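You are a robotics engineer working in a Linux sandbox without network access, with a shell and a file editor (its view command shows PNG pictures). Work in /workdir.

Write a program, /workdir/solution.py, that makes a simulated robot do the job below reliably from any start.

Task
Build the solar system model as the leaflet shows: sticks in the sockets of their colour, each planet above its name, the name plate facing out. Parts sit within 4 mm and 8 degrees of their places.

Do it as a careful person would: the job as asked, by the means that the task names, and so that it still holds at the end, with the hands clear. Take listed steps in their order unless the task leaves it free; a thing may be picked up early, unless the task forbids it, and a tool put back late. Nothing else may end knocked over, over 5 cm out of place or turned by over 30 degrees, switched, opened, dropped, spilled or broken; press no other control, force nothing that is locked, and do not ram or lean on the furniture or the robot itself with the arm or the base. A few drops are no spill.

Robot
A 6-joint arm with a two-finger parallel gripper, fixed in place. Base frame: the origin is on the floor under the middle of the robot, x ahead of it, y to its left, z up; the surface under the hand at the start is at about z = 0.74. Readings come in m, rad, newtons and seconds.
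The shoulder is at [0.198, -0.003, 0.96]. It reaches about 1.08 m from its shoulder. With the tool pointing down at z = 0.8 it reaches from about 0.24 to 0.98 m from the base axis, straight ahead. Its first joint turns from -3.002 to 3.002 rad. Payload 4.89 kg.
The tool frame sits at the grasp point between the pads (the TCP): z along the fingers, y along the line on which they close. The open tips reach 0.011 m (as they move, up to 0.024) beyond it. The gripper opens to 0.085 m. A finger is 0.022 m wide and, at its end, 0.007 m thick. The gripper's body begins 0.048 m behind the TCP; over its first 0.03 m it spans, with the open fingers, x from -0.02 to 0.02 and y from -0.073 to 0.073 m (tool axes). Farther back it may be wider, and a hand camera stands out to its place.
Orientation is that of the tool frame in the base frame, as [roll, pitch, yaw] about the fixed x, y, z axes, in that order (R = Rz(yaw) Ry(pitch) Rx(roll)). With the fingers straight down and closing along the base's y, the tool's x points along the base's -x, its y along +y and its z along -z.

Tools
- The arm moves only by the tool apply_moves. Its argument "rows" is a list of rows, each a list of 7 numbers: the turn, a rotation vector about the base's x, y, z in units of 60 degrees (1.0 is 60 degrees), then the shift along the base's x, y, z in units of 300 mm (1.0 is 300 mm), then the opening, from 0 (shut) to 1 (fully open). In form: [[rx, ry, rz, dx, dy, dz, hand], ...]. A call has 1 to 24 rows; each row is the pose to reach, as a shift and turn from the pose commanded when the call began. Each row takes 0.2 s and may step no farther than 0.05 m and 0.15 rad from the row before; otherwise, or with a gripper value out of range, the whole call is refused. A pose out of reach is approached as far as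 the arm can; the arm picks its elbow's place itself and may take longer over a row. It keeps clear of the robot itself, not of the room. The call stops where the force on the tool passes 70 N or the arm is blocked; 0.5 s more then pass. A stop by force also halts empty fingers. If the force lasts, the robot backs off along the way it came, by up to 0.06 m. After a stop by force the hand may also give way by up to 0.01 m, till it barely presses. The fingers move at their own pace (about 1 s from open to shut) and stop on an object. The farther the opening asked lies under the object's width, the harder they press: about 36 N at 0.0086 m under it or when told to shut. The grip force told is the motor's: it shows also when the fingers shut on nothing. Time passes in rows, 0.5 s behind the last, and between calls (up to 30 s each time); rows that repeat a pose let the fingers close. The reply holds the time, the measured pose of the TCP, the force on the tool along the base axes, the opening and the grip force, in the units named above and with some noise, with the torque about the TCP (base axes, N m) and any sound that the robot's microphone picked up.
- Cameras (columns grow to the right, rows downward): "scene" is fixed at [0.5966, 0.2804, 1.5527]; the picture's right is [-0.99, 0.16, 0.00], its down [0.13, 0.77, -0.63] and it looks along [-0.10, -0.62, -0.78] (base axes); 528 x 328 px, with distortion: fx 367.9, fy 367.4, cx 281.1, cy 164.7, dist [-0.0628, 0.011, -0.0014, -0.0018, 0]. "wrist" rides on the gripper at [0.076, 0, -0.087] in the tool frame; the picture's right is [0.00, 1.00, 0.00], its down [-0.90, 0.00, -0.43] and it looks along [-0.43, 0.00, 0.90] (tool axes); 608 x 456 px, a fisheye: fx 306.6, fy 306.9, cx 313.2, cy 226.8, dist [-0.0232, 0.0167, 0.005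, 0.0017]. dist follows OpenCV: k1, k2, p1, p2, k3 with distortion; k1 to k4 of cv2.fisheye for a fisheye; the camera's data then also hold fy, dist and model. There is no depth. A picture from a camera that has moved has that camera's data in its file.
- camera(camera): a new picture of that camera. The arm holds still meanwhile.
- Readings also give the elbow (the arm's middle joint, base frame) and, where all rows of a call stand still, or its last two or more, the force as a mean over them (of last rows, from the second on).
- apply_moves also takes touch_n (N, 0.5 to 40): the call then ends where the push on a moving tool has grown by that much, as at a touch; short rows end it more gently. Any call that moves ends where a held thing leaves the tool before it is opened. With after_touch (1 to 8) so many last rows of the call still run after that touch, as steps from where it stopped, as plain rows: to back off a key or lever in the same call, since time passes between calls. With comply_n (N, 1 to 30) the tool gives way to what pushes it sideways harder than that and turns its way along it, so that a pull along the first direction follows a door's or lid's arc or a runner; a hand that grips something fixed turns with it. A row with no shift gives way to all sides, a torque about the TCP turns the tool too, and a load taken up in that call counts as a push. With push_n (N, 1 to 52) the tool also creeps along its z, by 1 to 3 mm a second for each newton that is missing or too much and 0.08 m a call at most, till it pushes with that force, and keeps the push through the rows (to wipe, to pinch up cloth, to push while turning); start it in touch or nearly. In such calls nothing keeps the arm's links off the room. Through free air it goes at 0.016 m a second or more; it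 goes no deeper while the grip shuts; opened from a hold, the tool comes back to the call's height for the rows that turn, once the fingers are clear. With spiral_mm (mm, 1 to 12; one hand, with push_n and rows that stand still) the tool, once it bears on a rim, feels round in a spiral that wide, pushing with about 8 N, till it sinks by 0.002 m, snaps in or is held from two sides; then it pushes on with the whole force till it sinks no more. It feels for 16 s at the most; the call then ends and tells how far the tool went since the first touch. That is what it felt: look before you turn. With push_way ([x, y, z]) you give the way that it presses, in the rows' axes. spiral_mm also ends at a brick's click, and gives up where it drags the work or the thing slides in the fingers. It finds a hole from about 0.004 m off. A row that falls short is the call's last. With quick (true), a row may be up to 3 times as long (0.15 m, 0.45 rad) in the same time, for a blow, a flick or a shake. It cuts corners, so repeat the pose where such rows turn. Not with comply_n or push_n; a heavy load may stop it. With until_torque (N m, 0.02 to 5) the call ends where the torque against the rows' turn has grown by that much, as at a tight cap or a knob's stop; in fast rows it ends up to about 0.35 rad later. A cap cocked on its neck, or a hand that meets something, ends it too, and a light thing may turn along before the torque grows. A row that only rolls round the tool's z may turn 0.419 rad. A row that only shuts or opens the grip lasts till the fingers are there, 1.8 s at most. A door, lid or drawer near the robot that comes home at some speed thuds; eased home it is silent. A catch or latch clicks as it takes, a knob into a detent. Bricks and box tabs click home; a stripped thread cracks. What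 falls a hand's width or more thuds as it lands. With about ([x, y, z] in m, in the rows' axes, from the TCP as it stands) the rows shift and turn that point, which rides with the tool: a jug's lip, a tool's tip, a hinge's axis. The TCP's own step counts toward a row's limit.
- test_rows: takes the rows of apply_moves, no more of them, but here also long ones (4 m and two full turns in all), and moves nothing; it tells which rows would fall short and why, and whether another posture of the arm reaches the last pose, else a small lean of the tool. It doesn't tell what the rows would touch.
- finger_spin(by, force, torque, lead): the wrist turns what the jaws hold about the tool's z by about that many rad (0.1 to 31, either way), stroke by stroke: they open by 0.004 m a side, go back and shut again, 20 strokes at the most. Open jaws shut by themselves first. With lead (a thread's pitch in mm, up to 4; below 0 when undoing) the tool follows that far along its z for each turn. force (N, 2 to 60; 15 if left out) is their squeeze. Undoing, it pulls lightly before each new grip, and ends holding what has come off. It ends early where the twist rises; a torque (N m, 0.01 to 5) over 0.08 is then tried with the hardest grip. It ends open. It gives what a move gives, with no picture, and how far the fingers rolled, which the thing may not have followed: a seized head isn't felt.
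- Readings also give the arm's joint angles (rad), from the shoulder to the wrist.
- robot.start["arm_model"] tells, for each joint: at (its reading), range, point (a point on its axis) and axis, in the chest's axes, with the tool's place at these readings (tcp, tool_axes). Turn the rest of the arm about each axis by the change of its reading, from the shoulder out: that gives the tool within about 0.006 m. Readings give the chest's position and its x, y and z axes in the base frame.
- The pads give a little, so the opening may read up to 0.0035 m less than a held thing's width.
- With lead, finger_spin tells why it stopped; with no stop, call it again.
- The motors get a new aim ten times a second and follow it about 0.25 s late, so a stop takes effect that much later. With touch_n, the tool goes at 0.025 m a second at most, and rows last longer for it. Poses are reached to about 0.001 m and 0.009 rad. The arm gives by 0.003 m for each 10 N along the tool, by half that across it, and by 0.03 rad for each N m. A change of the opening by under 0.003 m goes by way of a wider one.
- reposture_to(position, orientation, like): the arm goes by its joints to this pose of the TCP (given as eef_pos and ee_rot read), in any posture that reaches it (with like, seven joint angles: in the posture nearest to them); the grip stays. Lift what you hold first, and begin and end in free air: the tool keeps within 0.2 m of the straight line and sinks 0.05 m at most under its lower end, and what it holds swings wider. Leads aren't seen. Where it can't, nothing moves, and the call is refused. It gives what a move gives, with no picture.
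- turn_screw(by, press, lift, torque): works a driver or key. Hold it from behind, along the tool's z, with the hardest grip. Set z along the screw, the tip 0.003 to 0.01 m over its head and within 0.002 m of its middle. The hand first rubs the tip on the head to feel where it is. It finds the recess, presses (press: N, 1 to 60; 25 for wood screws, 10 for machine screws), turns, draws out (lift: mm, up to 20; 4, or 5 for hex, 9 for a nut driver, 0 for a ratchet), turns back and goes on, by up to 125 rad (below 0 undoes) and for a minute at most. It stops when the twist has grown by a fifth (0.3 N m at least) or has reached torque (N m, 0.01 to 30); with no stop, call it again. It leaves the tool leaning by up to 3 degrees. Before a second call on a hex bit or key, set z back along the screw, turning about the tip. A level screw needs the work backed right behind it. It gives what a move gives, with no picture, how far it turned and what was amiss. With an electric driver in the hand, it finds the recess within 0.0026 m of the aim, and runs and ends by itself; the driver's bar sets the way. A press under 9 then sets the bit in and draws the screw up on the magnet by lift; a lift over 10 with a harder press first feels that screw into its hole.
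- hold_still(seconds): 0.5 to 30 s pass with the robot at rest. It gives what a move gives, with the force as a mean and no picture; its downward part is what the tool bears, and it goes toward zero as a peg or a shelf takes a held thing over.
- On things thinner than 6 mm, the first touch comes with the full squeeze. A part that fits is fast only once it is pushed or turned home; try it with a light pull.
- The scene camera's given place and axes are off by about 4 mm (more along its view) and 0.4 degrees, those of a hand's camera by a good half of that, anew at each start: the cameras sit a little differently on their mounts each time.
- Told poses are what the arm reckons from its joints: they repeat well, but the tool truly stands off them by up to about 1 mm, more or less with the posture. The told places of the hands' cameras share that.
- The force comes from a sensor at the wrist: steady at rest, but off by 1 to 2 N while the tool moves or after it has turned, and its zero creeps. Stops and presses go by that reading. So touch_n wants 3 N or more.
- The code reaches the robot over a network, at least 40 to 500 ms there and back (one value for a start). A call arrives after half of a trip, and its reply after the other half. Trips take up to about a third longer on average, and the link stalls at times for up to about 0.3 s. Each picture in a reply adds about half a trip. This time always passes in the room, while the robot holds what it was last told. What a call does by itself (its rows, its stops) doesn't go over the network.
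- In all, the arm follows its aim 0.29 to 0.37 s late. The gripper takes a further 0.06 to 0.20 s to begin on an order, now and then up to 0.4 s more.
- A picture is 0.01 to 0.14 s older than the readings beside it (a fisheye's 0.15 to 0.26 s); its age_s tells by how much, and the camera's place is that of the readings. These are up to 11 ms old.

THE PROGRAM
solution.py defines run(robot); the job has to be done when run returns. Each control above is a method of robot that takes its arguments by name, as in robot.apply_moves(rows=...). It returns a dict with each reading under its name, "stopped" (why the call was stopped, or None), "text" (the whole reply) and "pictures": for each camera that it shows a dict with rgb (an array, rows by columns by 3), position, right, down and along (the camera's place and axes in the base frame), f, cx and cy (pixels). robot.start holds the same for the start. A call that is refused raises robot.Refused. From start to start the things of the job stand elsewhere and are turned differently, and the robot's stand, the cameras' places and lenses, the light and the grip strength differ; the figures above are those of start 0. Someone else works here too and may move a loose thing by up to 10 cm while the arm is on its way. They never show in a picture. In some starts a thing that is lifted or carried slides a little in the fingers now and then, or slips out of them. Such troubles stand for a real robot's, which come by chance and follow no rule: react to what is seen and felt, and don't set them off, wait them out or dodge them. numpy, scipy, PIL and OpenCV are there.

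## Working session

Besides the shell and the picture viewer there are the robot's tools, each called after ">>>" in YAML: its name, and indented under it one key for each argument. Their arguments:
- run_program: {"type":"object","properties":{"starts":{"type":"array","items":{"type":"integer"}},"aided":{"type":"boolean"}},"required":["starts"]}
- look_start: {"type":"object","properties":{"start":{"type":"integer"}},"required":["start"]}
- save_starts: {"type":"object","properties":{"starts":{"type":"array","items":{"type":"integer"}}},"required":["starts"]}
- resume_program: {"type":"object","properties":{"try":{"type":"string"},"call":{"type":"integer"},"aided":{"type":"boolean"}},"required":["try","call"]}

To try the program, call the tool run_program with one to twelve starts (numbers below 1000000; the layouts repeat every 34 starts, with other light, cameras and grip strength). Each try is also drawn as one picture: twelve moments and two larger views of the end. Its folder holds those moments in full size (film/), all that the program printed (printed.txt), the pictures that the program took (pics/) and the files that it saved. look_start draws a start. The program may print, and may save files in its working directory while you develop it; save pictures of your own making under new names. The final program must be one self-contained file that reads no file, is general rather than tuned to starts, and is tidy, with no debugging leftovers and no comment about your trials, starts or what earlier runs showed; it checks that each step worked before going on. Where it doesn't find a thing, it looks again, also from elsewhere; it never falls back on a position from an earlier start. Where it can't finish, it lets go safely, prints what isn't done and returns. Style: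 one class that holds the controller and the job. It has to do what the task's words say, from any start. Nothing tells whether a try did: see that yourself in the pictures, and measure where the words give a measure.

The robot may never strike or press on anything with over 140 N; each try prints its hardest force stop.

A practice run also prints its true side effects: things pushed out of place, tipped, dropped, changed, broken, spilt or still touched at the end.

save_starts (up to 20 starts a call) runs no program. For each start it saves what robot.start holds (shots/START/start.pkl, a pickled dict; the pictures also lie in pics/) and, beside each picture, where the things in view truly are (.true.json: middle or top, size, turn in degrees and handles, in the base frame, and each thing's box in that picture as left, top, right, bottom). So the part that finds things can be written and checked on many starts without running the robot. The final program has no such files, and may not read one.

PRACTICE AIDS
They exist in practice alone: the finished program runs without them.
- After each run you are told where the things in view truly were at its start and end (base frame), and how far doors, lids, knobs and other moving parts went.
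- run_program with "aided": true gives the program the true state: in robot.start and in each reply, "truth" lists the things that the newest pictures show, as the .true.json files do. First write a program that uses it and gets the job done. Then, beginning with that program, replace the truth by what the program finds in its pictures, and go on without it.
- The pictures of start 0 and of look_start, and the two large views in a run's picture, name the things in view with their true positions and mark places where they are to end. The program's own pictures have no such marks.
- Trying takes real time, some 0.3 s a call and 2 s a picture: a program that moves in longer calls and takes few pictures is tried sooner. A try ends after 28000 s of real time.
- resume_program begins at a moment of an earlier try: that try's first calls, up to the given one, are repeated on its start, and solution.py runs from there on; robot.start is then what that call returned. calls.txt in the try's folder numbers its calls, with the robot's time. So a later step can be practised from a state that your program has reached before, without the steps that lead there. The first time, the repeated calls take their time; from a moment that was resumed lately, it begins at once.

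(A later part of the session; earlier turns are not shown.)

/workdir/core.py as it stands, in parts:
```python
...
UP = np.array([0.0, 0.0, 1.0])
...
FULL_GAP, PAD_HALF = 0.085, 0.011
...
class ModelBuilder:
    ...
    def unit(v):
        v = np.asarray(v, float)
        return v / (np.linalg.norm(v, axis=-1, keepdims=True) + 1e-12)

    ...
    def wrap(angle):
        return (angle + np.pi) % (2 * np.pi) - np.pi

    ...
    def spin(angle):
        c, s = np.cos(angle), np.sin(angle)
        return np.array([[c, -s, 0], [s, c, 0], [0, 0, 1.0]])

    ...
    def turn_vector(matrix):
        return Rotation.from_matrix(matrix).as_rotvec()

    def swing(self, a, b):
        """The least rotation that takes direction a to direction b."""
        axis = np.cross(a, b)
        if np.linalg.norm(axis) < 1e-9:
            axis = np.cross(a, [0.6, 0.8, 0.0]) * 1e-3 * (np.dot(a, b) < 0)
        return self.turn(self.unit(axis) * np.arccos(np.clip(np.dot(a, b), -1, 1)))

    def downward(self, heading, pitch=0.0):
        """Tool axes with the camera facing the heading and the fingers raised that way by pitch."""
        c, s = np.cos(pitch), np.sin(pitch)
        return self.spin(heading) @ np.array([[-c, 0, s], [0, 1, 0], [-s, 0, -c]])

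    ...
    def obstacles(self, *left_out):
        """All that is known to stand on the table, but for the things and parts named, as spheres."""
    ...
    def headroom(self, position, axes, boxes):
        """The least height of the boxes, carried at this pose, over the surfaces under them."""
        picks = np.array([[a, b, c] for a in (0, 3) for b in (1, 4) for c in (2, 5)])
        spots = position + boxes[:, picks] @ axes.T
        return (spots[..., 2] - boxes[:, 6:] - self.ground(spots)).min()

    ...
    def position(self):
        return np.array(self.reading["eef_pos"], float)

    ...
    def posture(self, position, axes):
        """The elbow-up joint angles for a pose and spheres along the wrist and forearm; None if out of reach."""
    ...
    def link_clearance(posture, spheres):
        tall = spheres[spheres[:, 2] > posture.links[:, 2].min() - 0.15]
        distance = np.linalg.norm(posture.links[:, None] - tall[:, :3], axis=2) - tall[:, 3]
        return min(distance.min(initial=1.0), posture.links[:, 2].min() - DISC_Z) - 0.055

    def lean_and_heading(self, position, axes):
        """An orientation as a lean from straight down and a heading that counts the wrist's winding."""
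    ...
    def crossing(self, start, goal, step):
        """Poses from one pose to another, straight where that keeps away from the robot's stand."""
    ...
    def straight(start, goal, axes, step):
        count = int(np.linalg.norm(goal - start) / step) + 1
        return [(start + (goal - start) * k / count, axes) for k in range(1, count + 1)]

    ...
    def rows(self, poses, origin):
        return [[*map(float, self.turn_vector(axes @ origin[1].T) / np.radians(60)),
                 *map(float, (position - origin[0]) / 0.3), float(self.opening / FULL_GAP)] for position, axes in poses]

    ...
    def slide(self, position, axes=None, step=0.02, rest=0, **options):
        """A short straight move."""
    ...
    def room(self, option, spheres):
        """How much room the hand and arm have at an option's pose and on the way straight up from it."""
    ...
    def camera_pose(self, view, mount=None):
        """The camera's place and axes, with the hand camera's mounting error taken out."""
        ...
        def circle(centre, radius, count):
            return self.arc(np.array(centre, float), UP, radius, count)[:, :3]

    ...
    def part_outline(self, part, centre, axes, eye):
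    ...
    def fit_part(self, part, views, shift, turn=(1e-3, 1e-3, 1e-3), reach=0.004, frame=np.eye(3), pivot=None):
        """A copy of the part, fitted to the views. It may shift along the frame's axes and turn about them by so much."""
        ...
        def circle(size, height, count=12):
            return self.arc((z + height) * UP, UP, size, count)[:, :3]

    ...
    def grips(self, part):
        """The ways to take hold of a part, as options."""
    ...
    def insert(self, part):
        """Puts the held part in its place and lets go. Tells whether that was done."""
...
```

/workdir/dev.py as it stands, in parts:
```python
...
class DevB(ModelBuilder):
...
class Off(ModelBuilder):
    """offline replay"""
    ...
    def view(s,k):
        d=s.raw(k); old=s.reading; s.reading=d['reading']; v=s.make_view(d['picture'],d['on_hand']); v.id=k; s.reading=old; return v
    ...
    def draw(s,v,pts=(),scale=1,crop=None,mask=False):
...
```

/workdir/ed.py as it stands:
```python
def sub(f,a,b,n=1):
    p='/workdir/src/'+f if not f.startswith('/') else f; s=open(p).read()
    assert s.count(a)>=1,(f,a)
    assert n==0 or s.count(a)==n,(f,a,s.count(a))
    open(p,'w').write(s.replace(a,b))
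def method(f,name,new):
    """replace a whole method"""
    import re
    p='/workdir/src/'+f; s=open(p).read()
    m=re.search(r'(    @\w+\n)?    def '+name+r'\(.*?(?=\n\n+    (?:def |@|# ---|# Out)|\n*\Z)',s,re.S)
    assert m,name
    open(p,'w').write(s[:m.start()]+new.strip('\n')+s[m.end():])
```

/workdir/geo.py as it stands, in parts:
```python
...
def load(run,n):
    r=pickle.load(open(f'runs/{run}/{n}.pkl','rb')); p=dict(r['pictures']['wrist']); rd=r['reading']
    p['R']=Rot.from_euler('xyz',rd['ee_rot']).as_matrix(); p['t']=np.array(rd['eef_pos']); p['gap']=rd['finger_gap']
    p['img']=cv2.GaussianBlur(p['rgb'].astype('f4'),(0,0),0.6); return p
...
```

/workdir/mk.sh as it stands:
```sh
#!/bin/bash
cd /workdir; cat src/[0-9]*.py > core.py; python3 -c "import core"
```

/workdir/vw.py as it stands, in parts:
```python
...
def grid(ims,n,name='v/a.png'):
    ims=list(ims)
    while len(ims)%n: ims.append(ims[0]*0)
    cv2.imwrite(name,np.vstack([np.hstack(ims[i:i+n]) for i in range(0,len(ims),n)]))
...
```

View /workdir/v/a.png

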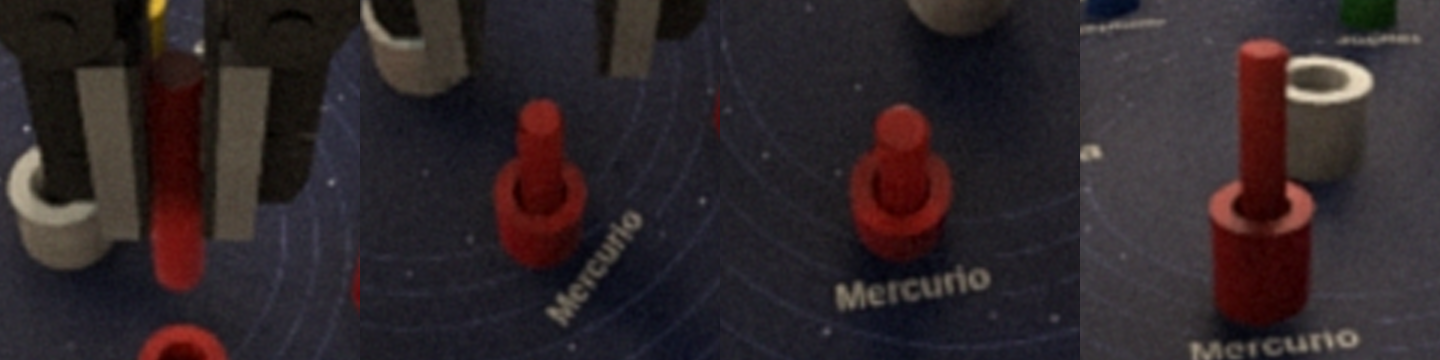

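```bash
cd /workdir; grep -v "find \|candidate\|marks\|unreachable" runs/014_start4/log.txt | cut -c1-190 | sed -n '1,21p;96,150p'
```

```text
[48s v13] calibrate [ 0.5278 -0.2363  3.8876  0.0007 -0.0006 -0.0009  0.0014 -0.0029  0.0032 -0.    ] 0.9297 [-0.0676 -0.094 ]
[48s v13] === install red stick of Mars
[55s v13] grip red stick of Mars [ 0.6985 -0.0618  0.7975] (array([0., 0., 0.]), np.float64(-3.1415926535897936)) room 0.0067 gap 0.0200 direct True [ 0.  0. -1.]
[55s v14]       truth red stick [ 0.699 -0.062  0.773] tilt 0 yaw -129.0 z [0.748, 0.798]
[55s v14]   hover [ 0.6991 -0.0625  0.773 ] [ 0.0006 -0.0007  0.    ] [-0.0002 -0.0026  1.    ] 1.0000 0.5841
[59s v14]   at grip [0.0001 0.0004 0.0003] [-0.1, 0.4, 1.0]
[61s v14]   shut 0.0080 [0.3, 0.0, 0.0]
[67s v14] seat red stick of Mars [ 0.4552 -0.2028  0.8084] (array([0.    , 0.0002, 0.    ]), np.float64(-3.1415926535897927)) room 0.0049
[67s v15]       truth red stick [ 0.454 -0.203  0.843] tilt 0 yaw -129.0 z [0.818, 0.868]
[67s v15]   held [ 0.      0.0005 -0.0002] [-0.0005  0.0011 -0.    ] 1.0000 0.0991
[73s v15] set down red stick of Mars [0.7732 0.1295 0.792 ] (array([0., 0., 0.]), np.float64(-2.7925268031909276)) 0.0400
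[77s v15]   down [ 0.0002  0.0001 -0.002 ] [0.2, 0.4, 0.3]
[83s v16]       truth red stick [0.773 0.129 0.765] tilt 0 yaw -109.0 z [0.74, 0.79]
[83s v16]   refit red stick of Mars 1 [0.7709 0.1282 0.7658] [0.0994 0.0609 0.9932] True 0.9821 0.8062
[86s v17]   refit red stick of Mars 2 [0.7699 0.1274 0.7614] [0.0858 0.0463 0.9952] True 0.8571 0.7387
[89s v17] grip red stick of Mars [0.7708 0.1279 0.7858] (array([0., 0., 0.]), np.float64(-2.646285441878759)) room 0.0400 gap 0.0200 direct True [ 0.0975  0.     -0.9952]
[89s v18]   hover [0.7694 0.1271 0.7614] [-0.0005 -0.0003  0.    ] [0.0873 0.0445 0.9952] 0.9286 0.7576
[93s v18]   at grip [ 0.0001  0.     -0.0001] [-0.2, 0.4, 0.6]
[94s v18]   shut 0.0080 [-0.1, 0.3, 0.6]
[102s v18] seat red stick of Mars [ 0.4542 -0.2038  0.8081] (array([ 0.0677, -0.0677,  0.    ]), np.float64(-2.3561944901923453)) room 0.0043
[102s v19]       truth red stick [ 0.458 -0.2    0.845] tilt 6 yaw -92.0 z [0.82, 0.871]
[236s v27]   hover [ 0.4195 -0.3371  0.7523] [-0.      0.0003 -0.    ] [ 0.0235  0.3021 -0.953 ] 1.0000 0.8115
[240s v27]   at grip [-0.0004 -0.0004  0.0002] [0.9, 0.1, -0.1]
[242s v27]   shut 0.0243 [0.6, 0.0, -0.7]
[251s v27] set down Mars [ 0.5419 -0.5464  0.7697] (array([-0.2089, -0.574 ,  0.    ]), np.float64(-0.34906585039886595)) 0.0254
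[255s v27]   down [-0.0001  0.0002  0.0003] [-1.0, 1.2, 0.8]
[264s v28]       truth red planet [ 0.554 -0.551  0.752] tilt 115 yaw 64.0 z [0.733, 0.77]
[264s v28]   refit Mars 1 [ 0.5531 -0.5515  0.7515] [ 0.6675 -0.469  -0.5783] True 0.8958 0.6056
[268s v29]   refit Mars 2 [ 0.5531 -0.5512  0.7526] [ 0.6488 -0.5768 -0.4963] True 0.8958 0.4148
[273s v29] grip Mars [ 0.5577 -0.5583  0.7708] (array([0.3644, 0.2399, 0.    ]), np.float64(-0.9885220639767048)) room 0.0179 gap 0.0370 direct False [-0.5446  0.     -0.8387]
[273s v30]   hover [ 0.5536 -0.5513  0.7526] [ 0.0005 -0.0001 -0.    ] [ 0.6488 -0.5768 -0.4963] 0.9583 0.5919
[277s v30]   at grip [ 0.0002  0.0007 -0.0003] [0.5, -0.3, -1.0]
[278s v30]   shut 0.0243 [0.6, 0.1, -0.1]
[284s v30] set down Mars [ 0.5427 -0.5467  0.7689] (array([-0.197 , -0.5412,  0.    ]), np.float64(-0.3490658503988656)) 0.0280
[288s v30]   down [0.0003 0.     0.0003] [-0.4, 0.3, 0.3]
[297s v31]       truth red planet [ 0.554 -0.55   0.752] tilt 62 yaw 78.0 z [0.732, 0.773]
[297s v31]   refit Mars 1 [ 0.5534 -0.5504  0.7511] [0. 0. 1.] False 0.9375 0.7412
[300s v32]   refit Mars 2 [ 0.5532 -0.5502  0.7525] [0. 0. 1.] False 0.8750 0.4641
[303s v33]   refit Mars 3 [ 0.5533 -0.5503  0.7524] [0.9154 0.1376 0.3783] True 0.9097 0.4555
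[306s v33] grip Mars [ 0.5533 -0.5503  0.7725] (array([0., 0., 0.]), np.float64(0.14919583084193477)) room 0.0340 gap 0.0370 direct False [-0.0698  0.     -0.9976]
[306s v34]   hover [ 0.5532 -0.5502  0.7524] [-0.      0.0001 -0.    ] [0.9154 0.1376 0.3783] 0.8750 0.6108
[310s v34]   at grip [ 0.0007  0.0002 -0.0002] [-1.2, -0.4, -0.2]
[312s v34]   shut 0.0250 [-1.0, 0.0, 0.6]
[315s v34] set down Mars [ 0.5517 -0.5505  0.7725] (array([ 0.    , -0.0698,  0.    ]), np.float64(0.0)) 0.0400
[319s v34]   down [0.0003 0.0003 0.0002] [0.7, 0.3, 0.8]
[328s v35]   refit Mars 1 [ 0.557  -0.5514  0.7527] [0. 0. 1.] False 0.3428 -0.0398
[328s v35]   refit Mars 1 [ 0.5831 -0.5489  0.7511] [-0.1307  0.0287 -0.991 ] True 0.8958 0.5698
[332s v36]       truth red planet [ 0.582 -0.548  0.751] tilt 168 yaw 133.0 z [0.736, 0.766]
[332s v36]   refit Mars 2 [ 0.5825 -0.5485  0.7526] [-0.1307  0.0287 -0.991 ] True 0.8750 0.4121
[336s v36] grip Mars [ 0.5713 -0.5461  0.7691] (array([-0.1312, -0.5966,  0.    ]), np.float64(-0.21640454942544307)) room 0.0275 gap 0.0370 direct False [ 0.809  -0.     -0.5878]
[336s v37]   hover [ 0.5831 -0.5486  0.7526] [ 0.0005 -0.0001 -0.    ] [-0.1307  0.0287 -0.991 ] 0.6458 0.3826
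[340s v37]   at grip [-0.0001  0.0002  0.0001] [-0.6, -0.2, 0.3]
[341s v37]   shut 0.0243 [-0.1, -0.7, 0.6]
[353s v37] set down Mars [0.7959 0.1255 0.7644] (array([-0.9282,  0.1637,  0.    ]), np.float64(1.3962634015954638)) 0.0400
[357s v37]   down [-0.0001  0.0002  0.0003] [0.8, -0.3, -0.1]
[364s v38]       truth red planet [0.791 0.108 0.752] tilt 79 yaw 164.0 z [0.733, 0.771]
[364s v38]   refit Mars 1 [0.7911 0.1098 0.7512] [0. 0. 1.] False 1.0000 0.8070
[366s v39]   refit Mars 2 [0.7912 0.1095 0.7523] [0. 0. 1.] False 0.9688 0.7247
[370s v40]   refit Mars 3 [0.7912 0.1093 0.7525] [0. 0. 1.] False 0.9306 0.6426
[382s v41]   refit Mars 4 [0.7912 0.1093 0.7524] [0. 0. 1.] False 0.9688 0.5972
[386s v41] grip Mars [0.7912 0.1093 0.7653] (array([0., 0., 0.]), np.float64(6.938893903907228e-18)) room 0.0175 gap 0.0370 direct True [ 0.  0. -1.]
[386s v42]   hover [0.7913 0.1092 0.7524] [ 0.0002 -0.0001 -0.    ] [0. 0. 1.] 0.9792 0.6604
[389s v42]   at grip [-0.      0.0001  0.0002] [-0.2, -1.3, 0.2]
[391s v42]   shut 0.0237 [0.0, -1.2, 0.6]
[400s v42] seat Mars [ 0.4553 -0.2031  0.8207] (array([0., 0., 0.]), np.float64(0.0)) room 0.0081
[400s v43]       truth red planet [ 0.455 -0.204  0.854] tilt 81 yaw 166.0 z [0.835, 0.873]
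[400s v43]   held [-0.0001  0.0003  0.0009] [-0. -0. -0.] 0.7500 0.4899
[400s v43]   base [-0.0001 -0.     -0.0008  0.    ] 0.9858
[400s v43]   support [-0.0003  0.0004 -0.    ] [-0.004  0.003  1.   ] 0.8000 0.2254
[403s v43]   over [0.     0.0001 0.0021] [-0.0004 -0.003  -0.    ]
[405s v43]   touch [ 0.0005 -0.0003  0.0115] [0.7, 0.6, 0.3]
[407s v43]   push [ 0.0004 -0.0005  0.0096] [0.2, -0.2, 9.8]
[409s v43]   push [ 0.0007 -0.0003  0.0097] [0.7, -0.5, 8.0]
[411s v43]   over [-0.0017  0.0004 -0.001 ] [ 0.0004  0.002  -0.0002]
[412s v43]   touch [-0.0015  0.0002  0.0103] [0.7, -0.3, 2.2]
[414s v43]   push [-0.0013 -0.0002  0.0097] [0.0, -0.2, 9.7]
```

```bash
cd /workdir; grep -n "v33\]\|v39\]\|v40\]\|v41\]" runs/014_start4/log.txt | cut -c1-170 | head -70; cat > t12.py <<'E'
from dev import *
o=Off('014_start4',33); p=[q for q in o.parts if q.name=='Mars'][0]
p.centre=np.array([ 0.5533,-0.5503,0.7524]); p.axes=o.swing(UP,o.unit([0.9154,0.1376,0.3783]))
G=sorted(o.grips(p),key=lambda g:g.cost); sp=o.obstacles('Mars')
print(len(G)); print(o.things)
for g in G[:40:2]:
    l,h=o.lean_and_heading(g.position,g.axes); po=o.posture(g.position,g.axes)
    print(f'{g.cost:.2f} lean {np.degrees(np.linalg.norm(l)):.0f} h {h:.2f} up',g.held.upward,'room %.4f head %.4f'%(o.room(g,sp),o.headroom(g.position,g.axes,g.boxes)), None if po is None else (po.joints,o.link_clearance(po,sp)))
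E
python3 t12.py
```

```text
151:[303s v33]     marks 0.9746 [0.9154 0.1376 0.3783] 0.0007 [-0.1244 -0.1977  0.9723] 0.0000 [0. 0. 1.]
152:[303s v33]   refit Mars 3 [ 0.5533 -0.5503  0.7524] [0.9154 0.1376 0.3783] True 0.9097 0.4555
153:[306s v33] grip Mars [ 0.5533 -0.5503  0.7725] (array([0., 0., 0.]), np.float64(0.14919583084193477)) room 0.0340 gap 0.0370 direct False [-0.0698  0.     -0.9976]
176:[366s v39]     marks 0.3581 [ 0.3809 -0.2541 -0.889 ] 0.0000 [0.0258 0.     0.9997] 0.0000 [0. 0. 1.]
177:[366s v39]   refit Mars 2 [0.7912 0.1095 0.7523] [0. 0. 1.] False 0.9688 0.7247
178:[370s v40]     marks 0.3560 [ 0.3809 -0.2541 -0.889 ] 0.0000 [0.0258 0.     0.9997] 0.0000 [0. 0. 1.]
179:[370s v40]   refit Mars 3 [0.7912 0.1093 0.7525] [0. 0. 1.] False 0.9306 0.6426
180:[370s v40]    unreachable [0.7783 0.1447 0.786 ]
181:[370s v40]    unreachable [0.7912 0.1469 0.786 ]
182:[370s v40]    unreachable [0.8041 0.1447 0.786 ]
183:[370s v40]    unreachable [0.7711 0.1645 0.7995]
184:[370s v40]    unreachable [0.7912 0.168  0.7995]
185:[370s v40]    unreachable [0.8113 0.1644 0.7995]
186:[370s v40]    unreachable [0.7625 0.1882 0.8157]
187:[370s v40]    unreachable [0.7912 0.1932 0.8157]
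188:[370s v40]    unreachable [0.8199 0.1882 0.8157]
189:[370s v40]    unreachable [0.751  0.2198 0.8373]
190:[370s v40]    unreachable [0.7912 0.2269 0.8373]
191:[370s v40]    unreachable [0.8314 0.2198 0.8373]
192:[370s v40]    unreachable [0.7816 0.1358 0.7943]
193:[370s v40]    unreachable [0.7912 0.1375 0.7943]
194:[370s v40]    unreachable [0.8008 0.1358 0.7943]
195:[370s v40]    unreachable [0.7366 0.2593 0.8644]
196:[370s v40]    unreachable [0.7912 0.269  0.8644]
197:[370s v40]    unreachable [0.8458 0.2593 0.8644]
198:[370s v40]    unreachable [0.7757 0.1518 0.8126]
199:[370s v40]    unreachable [0.7912 0.1545 0.8126]
200:[370s v40]    unreachable [0.7558 0.1222 0.786 ]
201:[382s v41]     marks 0.2785 [ 0.912  -0.2349  0.3363] 0.0005 [-0.2217  0.6021  0.767 ] 0.0000 [0. 0. 1.]
202:[382s v41]   refit Mars 4 [0.7912 0.1093 0.7524] [0. 0. 1.] False 0.9688 0.5972
203:[386s v41] grip Mars [0.7912 0.1093 0.7653] (array([0., 0., 0.]), np.float64(6.938893903907228e-18)) room 0.0175 gap 0.0370 direct True [ 0.  0. -1.]
912
{'base': array([ 0.5281, -0.2363,  3.8878,  0.0007]), 'table': array([ 0.6731, -0.3905,  3.9267,  0.    ]), 'rack': array([ 0.7375, -0.0615,  4.0271,  0.    ]), 'tray': array([ 0.3217, -0.456 ,  3.9266,  0.0003]), 'leaflet': array([ 0.7745, -0.3193,  3.69  ,  0.0003]), 'bin': array([ 0.4374, -0.7935,  3.9275,  0.0004])}
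0.76 lean 15 h -2.99 up [ 0.7986 -0.     -0.6018] room -0.0054 head 0.0057 (array([-0.9401,  0.9023,  1.2197,  1.9986,  1.8023,  2.0666]), np.float64(-0.005359558026135761))
0.84 lean 25 h -2.99 up [ 0.682  -0.     -0.7314] room -0.0433 head 0.0041 (array([-0.892 ,  0.9738,  1.091 ,  1.8334,  1.9441,  2.1443]), np.float64(-0.04330374349682132))
0.93 lean 35 h -2.99 up [ 0.5446 -0.     -0.8387] room -0.0598 head 0.0028 (array([-0.8502,  1.0612,  0.9431,  1.6422,  2.0743,  2.2363]), np.float64(-0.05977297027776805))
0.97 lean 40 h 0.15 up [-0.4695  0.     -0.8829] room -0.0516 head 0.0023 (array([-0.8318,  1.1118,  0.859 ,  1.5342,  2.1344, -0.8528]), np.float64(-0.05162755146284136))
1.06 lean 50 h 0.15 up [-0.309   0.     -0.9511] room -0.0230 head 0.0014 (array([-0.8003,  1.2326,  0.6574,  1.2835,  2.2433, -0.7317]), np.float64(-0.022977576064329604))
1.17 lean 10 h -2.99 up [ 0.809  -0.     -0.5878] room -0.0003 head 0.0066 (array([-0.9664,  0.8724,  1.2784,  2.0734,  1.7274,  2.0321]), np.float64(0.016322343136042687))
1.46 lean 15 h -2.99 up [ 0.7986 -0.     -0.6018] room -0.0054 head 0.0057 (array([-0.9401,  0.9023,  1.2197,  1.9986,  1.8023,  2.0666]), np.float64(-0.005359558026135761))
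1.54 lean 25 h -2.99 up [ 0.682  -0.     -0.7314] room -0.0433 head 0.0041 (array([-0.892 ,  0.9738,  1.091 ,  1.8334,  1.9441,  2.1443]), np.float64(-0.04330374349682132))
1.63 lean 35 h 0.15 up [-0.5446  0.     -0.8387] room -0.0598 head 0.0028 (array([-0.8502,  1.0612,  0.9431,  1.6422,  2.0743, -0.9053]), np.float64(-0.05977297027776805))
1.67 lean 40 h 0.15 up [-0.4695  0.     -0.8829] room -0.0516 head 0.0023 (array([-0.8318,  1.1118,  0.859 ,  1.5342,  2.1344, -0.8528]), np.float64(-0.05162755146284136))
1.76 lean 50 h 0.15 up [-0.309   0.     -0.9511] room -0.0230 head 0.0014 (array([-0.8003,  1.2326,  0.6574,  1.2835,  2.2433, -0.7317]), np.float64(-0.022977576064329604))
1.81 lean 55 h 0.15 up [-0.225   0.     -0.9744] room -0.0383 head 0.0012 (array([-0.7871,  1.3095,  0.5251,  1.132 ,  2.2912, -0.662 ]), np.float64(-0.038326884466369594))
1.87 lean 10 h -2.99 up [ 0.809  -0.     -0.5878] room -0.0003 head 0.0066 (array([-0.9664,  0.8724,  1.2784,  2.0734,  1.7274,  2.0321]), np.float64(0.016322343136042687))
2.39 lean 0 h -2.99 up [ 0.809  -0.     -0.5878] room -0.0032 head 0.0084 (array([-1.0224,  0.8246,  1.3852,  2.2098,  1.5708,  1.97  ]), np.float64(0.06001106210020977))
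2.48 lean 5 h -2.99 up [ 0.809  -0.     -0.5878] room -0.0036 head 0.0075 (array([-0.9938,  0.8465,  1.3335,  2.1437,  1.6502,  2.    ]), np.float64(0.038185200912914434))
2.63 lean 10 h -3.25 up [ 0.809  -0.     -0.5878] room -0.0099 head 0.0066 (array([-0.975 ,  0.8866,  1.2391,  2.0114,  1.7031,  2.2868]), np.float64(0.015595901136692784))
2.65 lean 15 h -2.73 up [ 0.7771 -0.     -0.6293] room -0.0017 head 0.0057 (array([-0.932 ,  0.8773,  1.289 ,  2.1059,  1.8257,  1.8063]), np.float64(0.003623305219386294))
2.69 lean 20 h -2.73 up [ 0.7193 -0.     -0.6947] room -0.0105 head 0.0049 (array([-0.904 ,  0.9013,  1.2522,  2.0616,  1.908 ,  1.8422]), np.float64(-0.010465452985534383))
2.74 lean 25 h -2.73 up [ 0.6561 -0.     -0.7547] room -0.0189 head 0.0041 (array([-0.8774,  0.9282,  1.213 ,  2.012 ,  1.9887,  1.8807]), np.float64(-0.018890080845465118))
2.78 lean 30 h -2.73 up [ 0.5878 -0.     -0.809 ] room -0.0266 head 0.0034 (array([-0.8523,  0.9579,  1.1713,  1.9562,  2.0675,  1.9223]), np.float64(-0.026599549726858115))
```

```bash
cd /workdir; ls runs/014_start4; grep -n "test_rows" runs/014_start4/calls.txt | sed -n '30,60p' | cut -c1-330
```

```text
calls.txt
film
film.png
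log.txt
pics
printed.txt
solution.py
views
194:194 280.0 s test_rows
200:200 291.2 s test_rows
204:204 297.0 s test_rows
207:207 299.9 s test_rows
210:210 303.3 s test_rows
218:218 313.3 s test_rows
224:224 322.1 s test_rows
228:228 327.9 s test_rows
231:231 332.3 s test_rows
239:239 342.7 s test_rows
246:246 360.3 s test_rows
250:250 364.5 s test_rows
253:253 366.6 s test_rows
256:256 370.9 s test_rows
257:257 371.1 s test_rows
258:258 371.2 s test_rows
259:259 371.4 s test_rows
260:260 371.6 s test_rows
261:261 371.7 s test_rows
262:262 371.9 s test_rows
263:263 372.1 s test_rows
264:264 372.2 s test_rows
265:265 372.4 s test_rows
266:266 372.5 s test_rows
267:267 372.6 s test_rows
268:268 372.8 s test_rows
269:269 372.9 s test_rows
270:270 373.1 s test_rows
271:271 373.2 s test_rows
272:272 373.4 s test_rows
273:273 373.5 s test_rows
```

```bash
cd /workdir; cat > solution.py <<'E'
import sys; sys.path.insert(0,'/workdir')
from dev import *
def run(robot):
    s=DevB(robot); rng=np.random.default_rng(0); out=[]
    s.slide(np.append(s.position[:2],1.07),step=0.04)
    for k in range(700):
        r=rng.uniform(.25,.92); b=rng.uniform(-1.6,0.4); h=b+rng.uniform(-np.pi,np.pi); p=rng.uniform(-1.1,0.7)
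        pos=np.append(s.arm.hub[:2]+r*s.spin(b)[:2,0],rng.uniform(.765,.86)); ax=s.downward(h,p)
        po=s.posture(pos,ax)
        if po is None: continue
        over=np.append(pos[:2],1.0)
        poses=s.crossing((s.position,s.axes),(over,ax),0.04)+s.straight(over,pos,ax,0.04)
        if None in [s.posture(*q) for q in poses]: continue
        picked=[poses[k] for k in np.linspace(0,len(poses)-1,min(24,len(poses))).round().astype(int)]
        try: t=robot.test_rows(rows=s.rows(picked,(s.position,s.axes)))['text']
        except robot.Refused as e: t='REFUSED '+str(e)
        out.append(dict(r=r,rel=s.wrap(h-b),p=p,z=pos[2],joints=po.joints,links=po.links,text=t,n=len(picked),pos=pos,ax=ax))
    pickle.dump(out,open('reach.pkl','wb'))
E
```

```text
(no output)
```

>>> run_program:
  starts: [4]

```text
start 4: the program ran to its end; ended at 75 s after 567 calls; force stops 0; side effects: none; picture: runs/015_start4/film.png
truly, at the start (base frame, m): starry model base middle [0.527, -0.236, 0.759], turned -137.0 degrees; red stick middle [0.699, -0.062, 0.773], turned -129.0 degrees; grey planet middle [0.35, -0.489, 0.758], turned -66.0 degrees; yellow stick middle [0.773, -0.059, 0.783], turned -129.0 degrees; cream planet middle [0.443, -0.595, 0.753], turned 128.0 degrees; yellow stick middle [0.762, 0.015, 0.783], turned -129.0 degrees; blue planet middle [0.312, -0.543, 0.762], turned -155.0 degrees; red stick middle [0.71, -0.136, 0.773], turned -129.0 degrees; red planet middle [0.42, -0.336, 0.751], turned -34.0 degrees; green stick middle [0.805, -0.02, 0.793], turned -129.0 degrees; brown planet middle [0.25, -0.49, 0.771], turned -128.0 degrees; planet ring middle [0.242, -0.376, 0.758], turned -135.0 degrees; green stick middle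 [0.667, -0.101, 0.793], turned -129.0 degrees; yellow planet middle [0.477, -0.421, 0.759], turned 127.0 degrees; blue stick middle [0.731, -0.024, 0.803], turned -129.0 degrees; teal planet middle [0.194, -0.453, 0.765], turned 99.0 degrees
truly, at the end (base frame, m): starry model base middle [0.527, -0.236, 0.759], turned -137.0 degrees; red stick middle [0.699, -0.062, 0.773], turned -129.0 degrees; grey planet middle [0.35, -0.489, 0.758], turned -66.0 degrees; yellow stick middle [0.773, -0.059, 0.783], turned -129.0 degrees; cream planet middle [0.443, -0.595, 0.753], turned 128.0 degrees; yellow stick middle [0.762, 0.015, 0.783], turned -129.0 degrees; blue planet middle [0.312, -0.543, 0.762], turned -155.0 degrees; red stick middle [0.71, -0.136, 0.773], turned -129.0 degrees; red planet middle [0.42, -0.336, 0.751], turned -34.0 degrees; green stick middle [0.805, -0.02, 0.793], turned -129.0 degrees; brown planet middle [0.25, -0.49, 0.771], turned -128.0 degrees; planet ring middle [0.242, -0.376, 0.758], turned -135.0 degrees; green stick middle [0.667, -0.101, 0.793], turned -129.0 degrees; yellow planet middle [0.477, -0.421, 0.759], turned 127.0 degrees; blue stick middle [0.731, -0.024, 0.803], turned -129.0 degrees; teal planet middle [0.194, -0.453, 0.765], turned 99.0 degrees
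```

```bash
cd /workdir; python3 - <<'E'
import pickle,numpy as np,re,collections
np.set_printoptions(precision=2,suppress=True,linewidth=200)
D=pickle.load(open('runs/015_start4/reach.pkl','rb'))
bad=[d for d in D if 'fall short' in d['text'] or 'REF' in d['text']]
print(len(D),len(bad))
print(collections.Counter(re.sub(r'[-\d.]+','#',d['text'])[:260] for d in bad).most_common(8))
print(bad[0]['text'])
for d in sorted(bad,key=lambda d:d['joints'][4])[::2]: print('r %.2f rel %5.2f p %5.2f'%(d['r'],d['rel'],d['p']),d['joints'],d['n'],re.sub(r'\s+',' ',d['text'])[:70])
E
```

```text
566 69
[('would fall short: row #, #, #, #, #, #, # (row #: joint # at its end (# is at the shoulder); short by # m and # rad; another posture of the arm reaches the last pose)', 14), ('would fall short: row #, #, #, #, # (row #: joint # at its end (# is at the shoulder); short by # m and # rad; another posture of the arm reaches the last pose)', 14), ('would fall short: row #, #, #, #, #, # (row #: joint # at its end (# is at the shoulder); short by # m and # rad; another posture of the arm reaches the last pose)', 11), ('would fall short: row #, #, #, #, #, #, #, # (row #: joint # at its end (# is at the shoulder); short by # m and # rad; another posture of the arm reaches the last pose)', 8), ('would fall short: row #, #, #, #, #, #, #, #, # (row #: joint # at its end (# is at the shoulder); short by # m and # rad; another posture of the arm reaches the last pose)', 5), ('would fall short: row #, #, #, #, #, #, #, #, #, # (row #: joint # at its end (# is at the shoulder); short by # m and # rad; another posture of the arm reaches the last pose)', 4), ("would fall short: row #, #, #, #, #, #, #, # (row #: the arm would meet the robot's body; short by # m and # rad; no clear posture reaches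 the last pose from here; it does with the tool turned by [#, #, #] rad about the base axes)", 2), ('would fall short: row #, #, #, # (row #: joint # at its end (# is at the shoulder); short by # m and # rad; another posture of the arm reaches the last pose)', 2)]
would fall short: row 18, 19, 20, 21, 22, 23, 24 (row 18: joint 6 at its end (1 is at the shoulder); short by 0.003 m and 1.1 rad; another posture of the arm reaches the last pose)
r 0.68 rel -2.37 p -1.04 [-1.93  0.77  2.    3.21  0.59  2.09] 24 would fall short: row 18, 19, 20, 21, 22, 23, 24 (row 18: joint 6 at i
r 0.83 rel -2.75 p -1.09 [-1.29  0.97  1.59  3.52  0.94  2.75] 24 would fall short: row 19, 20, 21, 22, 23, 24 (row 19: joint 6 at its e
r 0.42 rel -2.01 p -0.64 [-2.11  0.1   2.45  2.35  0.95  1.24] 24 would fall short: row 17, 18, 19, 20, 21, 22, 23, 24 (row 17: the arm 
r 0.63 rel  1.71 p  0.66 [-2.01  0.66  1.59  1.86  1.03 -2.25] 21 would fall short: row 14, 15, 16, 17, 18, 19, 20, 21 (row 14: the arm 
r 0.49 rel -2.39 p -0.55 [-1.62  0.17  2.4   2.73  1.04  1.88] 24 would fall short: row 20, 21, 22, 23, 24 (row 20: joint 6 at its end (
r 0.77 rel -2.61 p -0.67 [-1.65  0.84  1.69  3.01  1.08  2.41] 24 would fall short: row 17, 18, 19, 20, 21, 22, 23, 24 (row 17: joint 6 
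r 0.50 rel -3.11 p -1.04 [-1.62  0.71  2.62  4.3   1.12  2.86] 24 would fall short: row 17, 18, 19, 20, 21, 22, 23, 24 (row 17: joint 6 
r 0.49 rel -2.86 p -0.51 [-1.69  0.5   2.51  3.4   1.24  2.47] 24 would fall short: row 16, 17, 18, 19, 20, 21, 22, 23, 24 (row 16: join
r 0.53 rel -2.39 p -0.33 [-1.24  0.33  2.21  2.68  1.27  2.02] 24 would fall short: row 20, 21, 22, 23, 24 (row 20: joint 6 at its end (
r 0.87 rel -2.44 p -0.34 [-0.99  0.99  1.06  2.27  1.3   2.24] 24 would fall short: row 20, 21, 22, 23, 24 (row 20: joint 6 at its end (
r 0.75 rel -3.01 p -0.70 [-0.83  0.82  1.8   3.28  1.32  2.83] 24 would fall short: row 19, 20, 21, 22, 23, 24 (row 19: joint 6 at its e
r 0.33 rel -2.25 p -0.24 [-1.9  -0.01  2.7   2.71  1.33  1.63] 24 would fall short: row 18, 19, 20, 21, 22, 23, 24 (row 18: joint 6 at i
r 0.30 rel -1.54 p -0.31 [-2.16 -0.13  2.64  2.3   1.34  0.82] 24 would fall short: row 18, 19, 20, 21, 22, 23, 24 (row 18: the arm woul
r 0.58 rel  3.13 p -0.71 [-0.81  0.6   2.33  3.62  1.37  2.9 ] 24 would fall short: row 19, 20, 21, 22, 23, 24 (row 19: joint 6 at its e
r 0.54 rel  3.08 p -0.67 [-1.44  0.48  2.43  3.56  1.41  2.94] 24 would fall short: row 16, 17, 18, 19, 20, 21, 22, 23, 24 (row 16: join
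r 0.85 rel -3.08 p -0.57 [-1.65  0.9   1.43  2.89  1.43  2.92] 24 would fall short: row 15, 16, 17, 18, 19, 20, 21, 22, 23, 24 (row 15: 
r 0.55 rel  3.09 p -0.40 [-1.58  0.41  2.28  3.07  1.48  2.92] 24 would fall short: row 15, 16, 17, 18, 19, 20, 21, 22, 23, 24 (row 15: 
r 0.61 rel -2.84 p -0.14 [-1.72  0.55  1.93  2.6   1.5   2.59] 24 would fall short: row 16, 17, 18, 19, 20, 21, 22, 23, 24 (row 16: join
r 0.27 rel  2.28 p  0.17 [-1.64 -0.07  2.68  2.45  1.52 -2.85] 17 would fall short: row 17 (row 17: the arm would meet the robot's body;
r 0.52 rel -2.57 p -0.06 [-1.48  0.4   2.13  2.56  1.53  2.29] 24 would fall short: row 17, 18, 19, 20, 21, 22, 23, 24 (row 17: joint 6 
r 0.36 rel -2.99 p -0.04 [-0.58  0.1   2.56  2.69  1.55  2.6 ] 24 would fall short: row 19, 20, 21, 22, 23, 24 (row 19: joint 6 at its e
r 0.64 rel  3.12 p  0.08 [-1.6   0.61  1.65  2.19  1.58  2.96] 24 would fall short: row 15, 16, 17, 18, 19, 20, 21, 22, 23, 24 (row 15: 
r 0.48 rel  3.07 p  0.16 [-0.48  0.27  2.04  2.15  1.6   2.95] 24 would fall short: row 20, 21, 22, 23, 24 (row 20: joint 6 at its end (
r 0.85 rel -1.90 p  0.05 [-1.65  1.02  0.8   1.82  1.62  1.75] 24 would fall short: row 20, 21, 22, 23, 24 (row 20: joint 6 at its end (
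r 0.26 rel -2.65 p  0.07 [-1.35 -0.11  2.76  2.61  1.63  2.17] 24 would fall short: row 18, 19, 20, 21, 22, 23, 24 (row 18: joint 6 at i
r 0.78 rel -2.68 p  0.13 [-1.2   0.89  1.04  1.82  1.65  2.53] 24 would fall short: row 18, 19, 20, 21, 22, 23, 24 (row 18: joint 6 at i
r 0.28 rel -2.53 p  0.14 [-1.4  -0.09  2.65  2.48  1.69  2.15] 24 would fall short: row 18, 19, 20, 21, 22, 23, 24 (row 18: joint 6 at i
r 0.42 rel -3.06 p  0.42 [-0.79  0.4   2.06  2.06  1.7   2.84] 24 would fall short: row 18, 19, 20, 21, 22, 23, 24 (row 18: joint 6 at i
r 0.68 rel -3.04 p  0.64 [-0.74  1.05  0.92  1.35  1.72  2.94] 24 would fall short: row 18, 19, 20, 21, 22, 23, 24 (row 18: joint 6 at i
r 0.44 rel -2.82 p  0.38 [-1.36  0.28  1.99  1.94  1.76  2.65] 24 would fall short: row 18, 19, 20, 21, 22, 23, 24 (row 18: joint 6 at i
r 0.70 rel -2.85 p  0.64 [-0.97  1.05  0.8   1.25  1.8   2.81] 24 would fall short: row 18, 19, 20, 21, 22, 23, 24 (row 18: joint 6 at i
r 0.26 rel  0.42 p -0.58 [-1.61  0.17  2.44  2.12  1.9  -0.55] 18 would fall short: row 18 (row 18: the arm would meet the robot's body;
r 0.67 rel -1.80 p  0.55 [-1.38  0.8   1.5   2.17  2.1   1.82] 24 would fall short: row 20, 21, 22, 23, 24 (row 20: joint 6 at its end (
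r 0.52 rel -1.60 p  0.60 [-1.54  0.41  2.02  2.41  2.17  1.62] 24 would fall short: row 21, 22, 23, 24 (row 21: joint 6 at its end (1 is
r 0.72 rel  1.78 p -1.09 [-1.48  0.92  1.51  2.63  2.65 -1.79] 23 would fall short: row 18, 19, 20, 21, 22, 23 (row 18: the arm would me
```

```bash
cd /workdir; python3 - <<'E'
from ed import *
method('30_motion.py','rows','''
    def rows(self, poses, origin):
        """The poses as rows for the robot; a turn goes on growing past half a circle."""
        rows, last = [], np.zeros(3)
        for position, axes in poses:
            turn = self.turn_vector(axes @ origin[1].T)
            last = min(turn, turn - 2 * np.pi * self.unit(turn), key=lambda way: np.linalg.norm(way - last))
            rows.append(np.array([*last / np.radians(60), *(position - origin[0]) / 0.3, self.opening / FULL_GAP]).tolist())
        return rows
''')
E
./mk.sh
```

```text
(no output)
```

>>> run_program:
  starts: [4]

```text
start 4: the program ran to its end; ended at 74 s after 567 calls; force stops 0; side effects: none; picture: runs/016_start4/film.png
truly, at the start (base frame, m): starry model base middle [0.527, -0.236, 0.759], turned -137.0 degrees; red stick middle [0.699, -0.062, 0.773], turned -129.0 degrees; grey planet middle [0.35, -0.489, 0.758], turned -66.0 degrees; yellow stick middle [0.773, -0.059, 0.783], turned -129.0 degrees; cream planet middle [0.443, -0.595, 0.753], turned 128.0 degrees; yellow stick middle [0.762, 0.015, 0.783], turned -129.0 degrees; blue planet middle [0.312, -0.543, 0.762], turned -155.0 degrees; red stick middle [0.71, -0.136, 0.773], turned -129.0 degrees; red planet middle [0.42, -0.336, 0.751], turned -34.0 degrees; green stick middle [0.805, -0.02, 0.793], turned -129.0 degrees; brown planet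 middle [0.25, -0.49, 0.771], turned -128.0 degrees; planet ring middle [0.242, -0.376, 0.758], turned -135.0 degrees; green stick middle [0.667, -0.101, 0.793], turned -129.0 degrees; yellow planet middle [0.477, -0.421, 0.759], turned 127.0 degrees; blue stick middle [0.731, -0.024, 0.803], turned -129.0 degrees; teal planet middle [0.194, -0.453, 0.765], turned 99.0 degrees
truly, at the end (base frame, m): starry model base middle [0.527, -0.236, 0.759], turned -137.0 degrees; red stick middle [0.699, -0.062, 0.773], turned -129.0 degrees; grey planet middle [0.35, -0.489, 0.758], turned -66.0 degrees; yellow stick middle [0.773, -0.059, 0.783], turned -129.0 degrees; cream planet middle [0.443, -0.595, 0.753], turned 128.0 degrees; yellow stick middle [0.762, 0.015, 0.783], turned -129.0 degrees; blue planet middle [0.312, -0.543, 0.762], turned -155.0 degrees; red stick middle [0.71, -0.136, 0.773], turned -129.0 degrees; red planet middle [0.42, -0.336, 0.751], turned -34.0 degrees; green stick middle [0.805, -0.02, 0.793], turned -129.0 degrees; brown planet middle [0.25, -0.49, 0.771], turned -128.0 degrees; planet ring middle [0.242, -0.376, 0.758], turned -135.0 degrees; green stick middle [0.667, -0.101, 0.793], turned -129.0 degrees; yellow planet middle [0.477, -0.421, 0.759], turned 127.0 degrees; blue stick middle [0.731, -0.024, 0.803], turned -129.0 degrees; teal planet middle [0.194, -0.453, 0.765], turned 99.0 degrees
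```

```bash
cd /workdir; python3 - <<'E'
import pickle,numpy as np,re,collections
np.set_printoptions(precision=2,suppress=True,linewidth=200)
D=pickle.load(open('runs/016_start4/reach.pkl','rb'))
bad=[d for d in D if 'fall short' in d['text'] or 'REF' in d['text']]
print(len(D),len(bad))
for d in sorted(bad,key=lambda d:d['joints'][4])[:24]: print('r %.2f rel %5.2f p %5.2f'%(d['r'],d['rel'],d['p']),d['joints'],d['n'],re.sub(r'^.*?\(','',d['text'])[:70])
E
```

```text
566 12
r 0.68 rel -2.37 p -1.04 [-1.93  0.77  2.    3.21  0.59  2.09] 24 row 21: the arm would meet the robot's body; short by 0.026 m and 0.22
r 0.42 rel -2.01 p -0.64 [-2.11  0.1   2.45  2.35  0.95  1.24] 24 row 17: the arm would meet the robot's body; short by 0.011 m and 0.08
r 0.63 rel  1.71 p  0.66 [-2.01  0.66  1.59  1.86  1.03 -2.25] 21 row 14: the arm would meet the robot's body; short by 0.012 m and 0.01
r 0.59 rel -2.53 p -0.60 [-1.94  0.42  2.18  2.92  1.06  2.18] 24 row 24: the arm would meet the robot's body; short by 0.052 m and 0.0 
r 0.51 rel -1.01 p -1.06 [-2.02  0.74  1.55  1.3   1.12  0.28] 24 row 17: the arm would meet the robot's body; short by 0.012 m and 0.07
r 0.46 rel -1.21 p -0.74 [-1.95  0.44  1.96  1.78  1.14  0.53] 24 row 22: the arm would meet the robot's body; short by 0.009 m and 0.0 
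r 0.49 rel  3.03 p -0.96 [-1.93  1.03  2.55  4.53  1.32  2.97] 24 row 21: the arm would meet the robot's body; short by 0.011 m and 0.17
r 0.30 rel -1.54 p -0.31 [-2.16 -0.13  2.64  2.3   1.34  0.82] 24 row 18: the arm would meet the robot's body; short by 0.011 m and 0.08
r 0.27 rel  2.28 p  0.17 [-1.64 -0.07  2.68  2.45  1.52 -2.85] 17 row 17: the arm would meet the robot's body; short by 0.02 m and 0.0 r
r 0.34 rel -0.57 p -0.32 [-2.03  0.1   2.37  2.15  1.53  0.13] 24 row 16: the arm would meet the robot's body; short by 0.005 m and 0.01
r 0.26 rel  0.42 p -0.58 [-1.61  0.17  2.44  2.12  1.9  -0.55] 18 row 18: the arm would meet the robot's body; short by 0.012 m and 0.0 
r 0.72 rel  1.78 p -1.09 [-1.48  0.92  1.51  2.63  2.65 -1.79] 23 row 18: the arm would meet the robot's body; short by 0.041 m and 0.07
```

```bash
cd /workdir; cat > t10.py <<'E'
from dev import *
from vw import grid
o=Off('014_start4',16); p=[q for q in o.parts if q.name=='red stick of Mars'][0]; print(p.centre,p.axes[:,2])
ims=[]
V=[o.view(16),o.view(17)]
f=o.fit_part(p,V[:1],(.005,.005,.002),(.1,)*3,.008); print(f.centre,f.axes[:,2])
for v in V:
  for q in (p,f):
    ims.append(o.draw(v,[o.part_outline(q,q.centre,q.axes,o.camera_pose(v)[0])],scale=4,crop=(p.centre,400))[::-1,::-1])
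grid(ims,4)
E
python3 t10.py
```

```text
[0.7734 0.1296 0.7653] [-0.0015 -0.0023  1.    ]
[0.7709 0.1282 0.7658] [0.0994 0.0609 0.9932]
```

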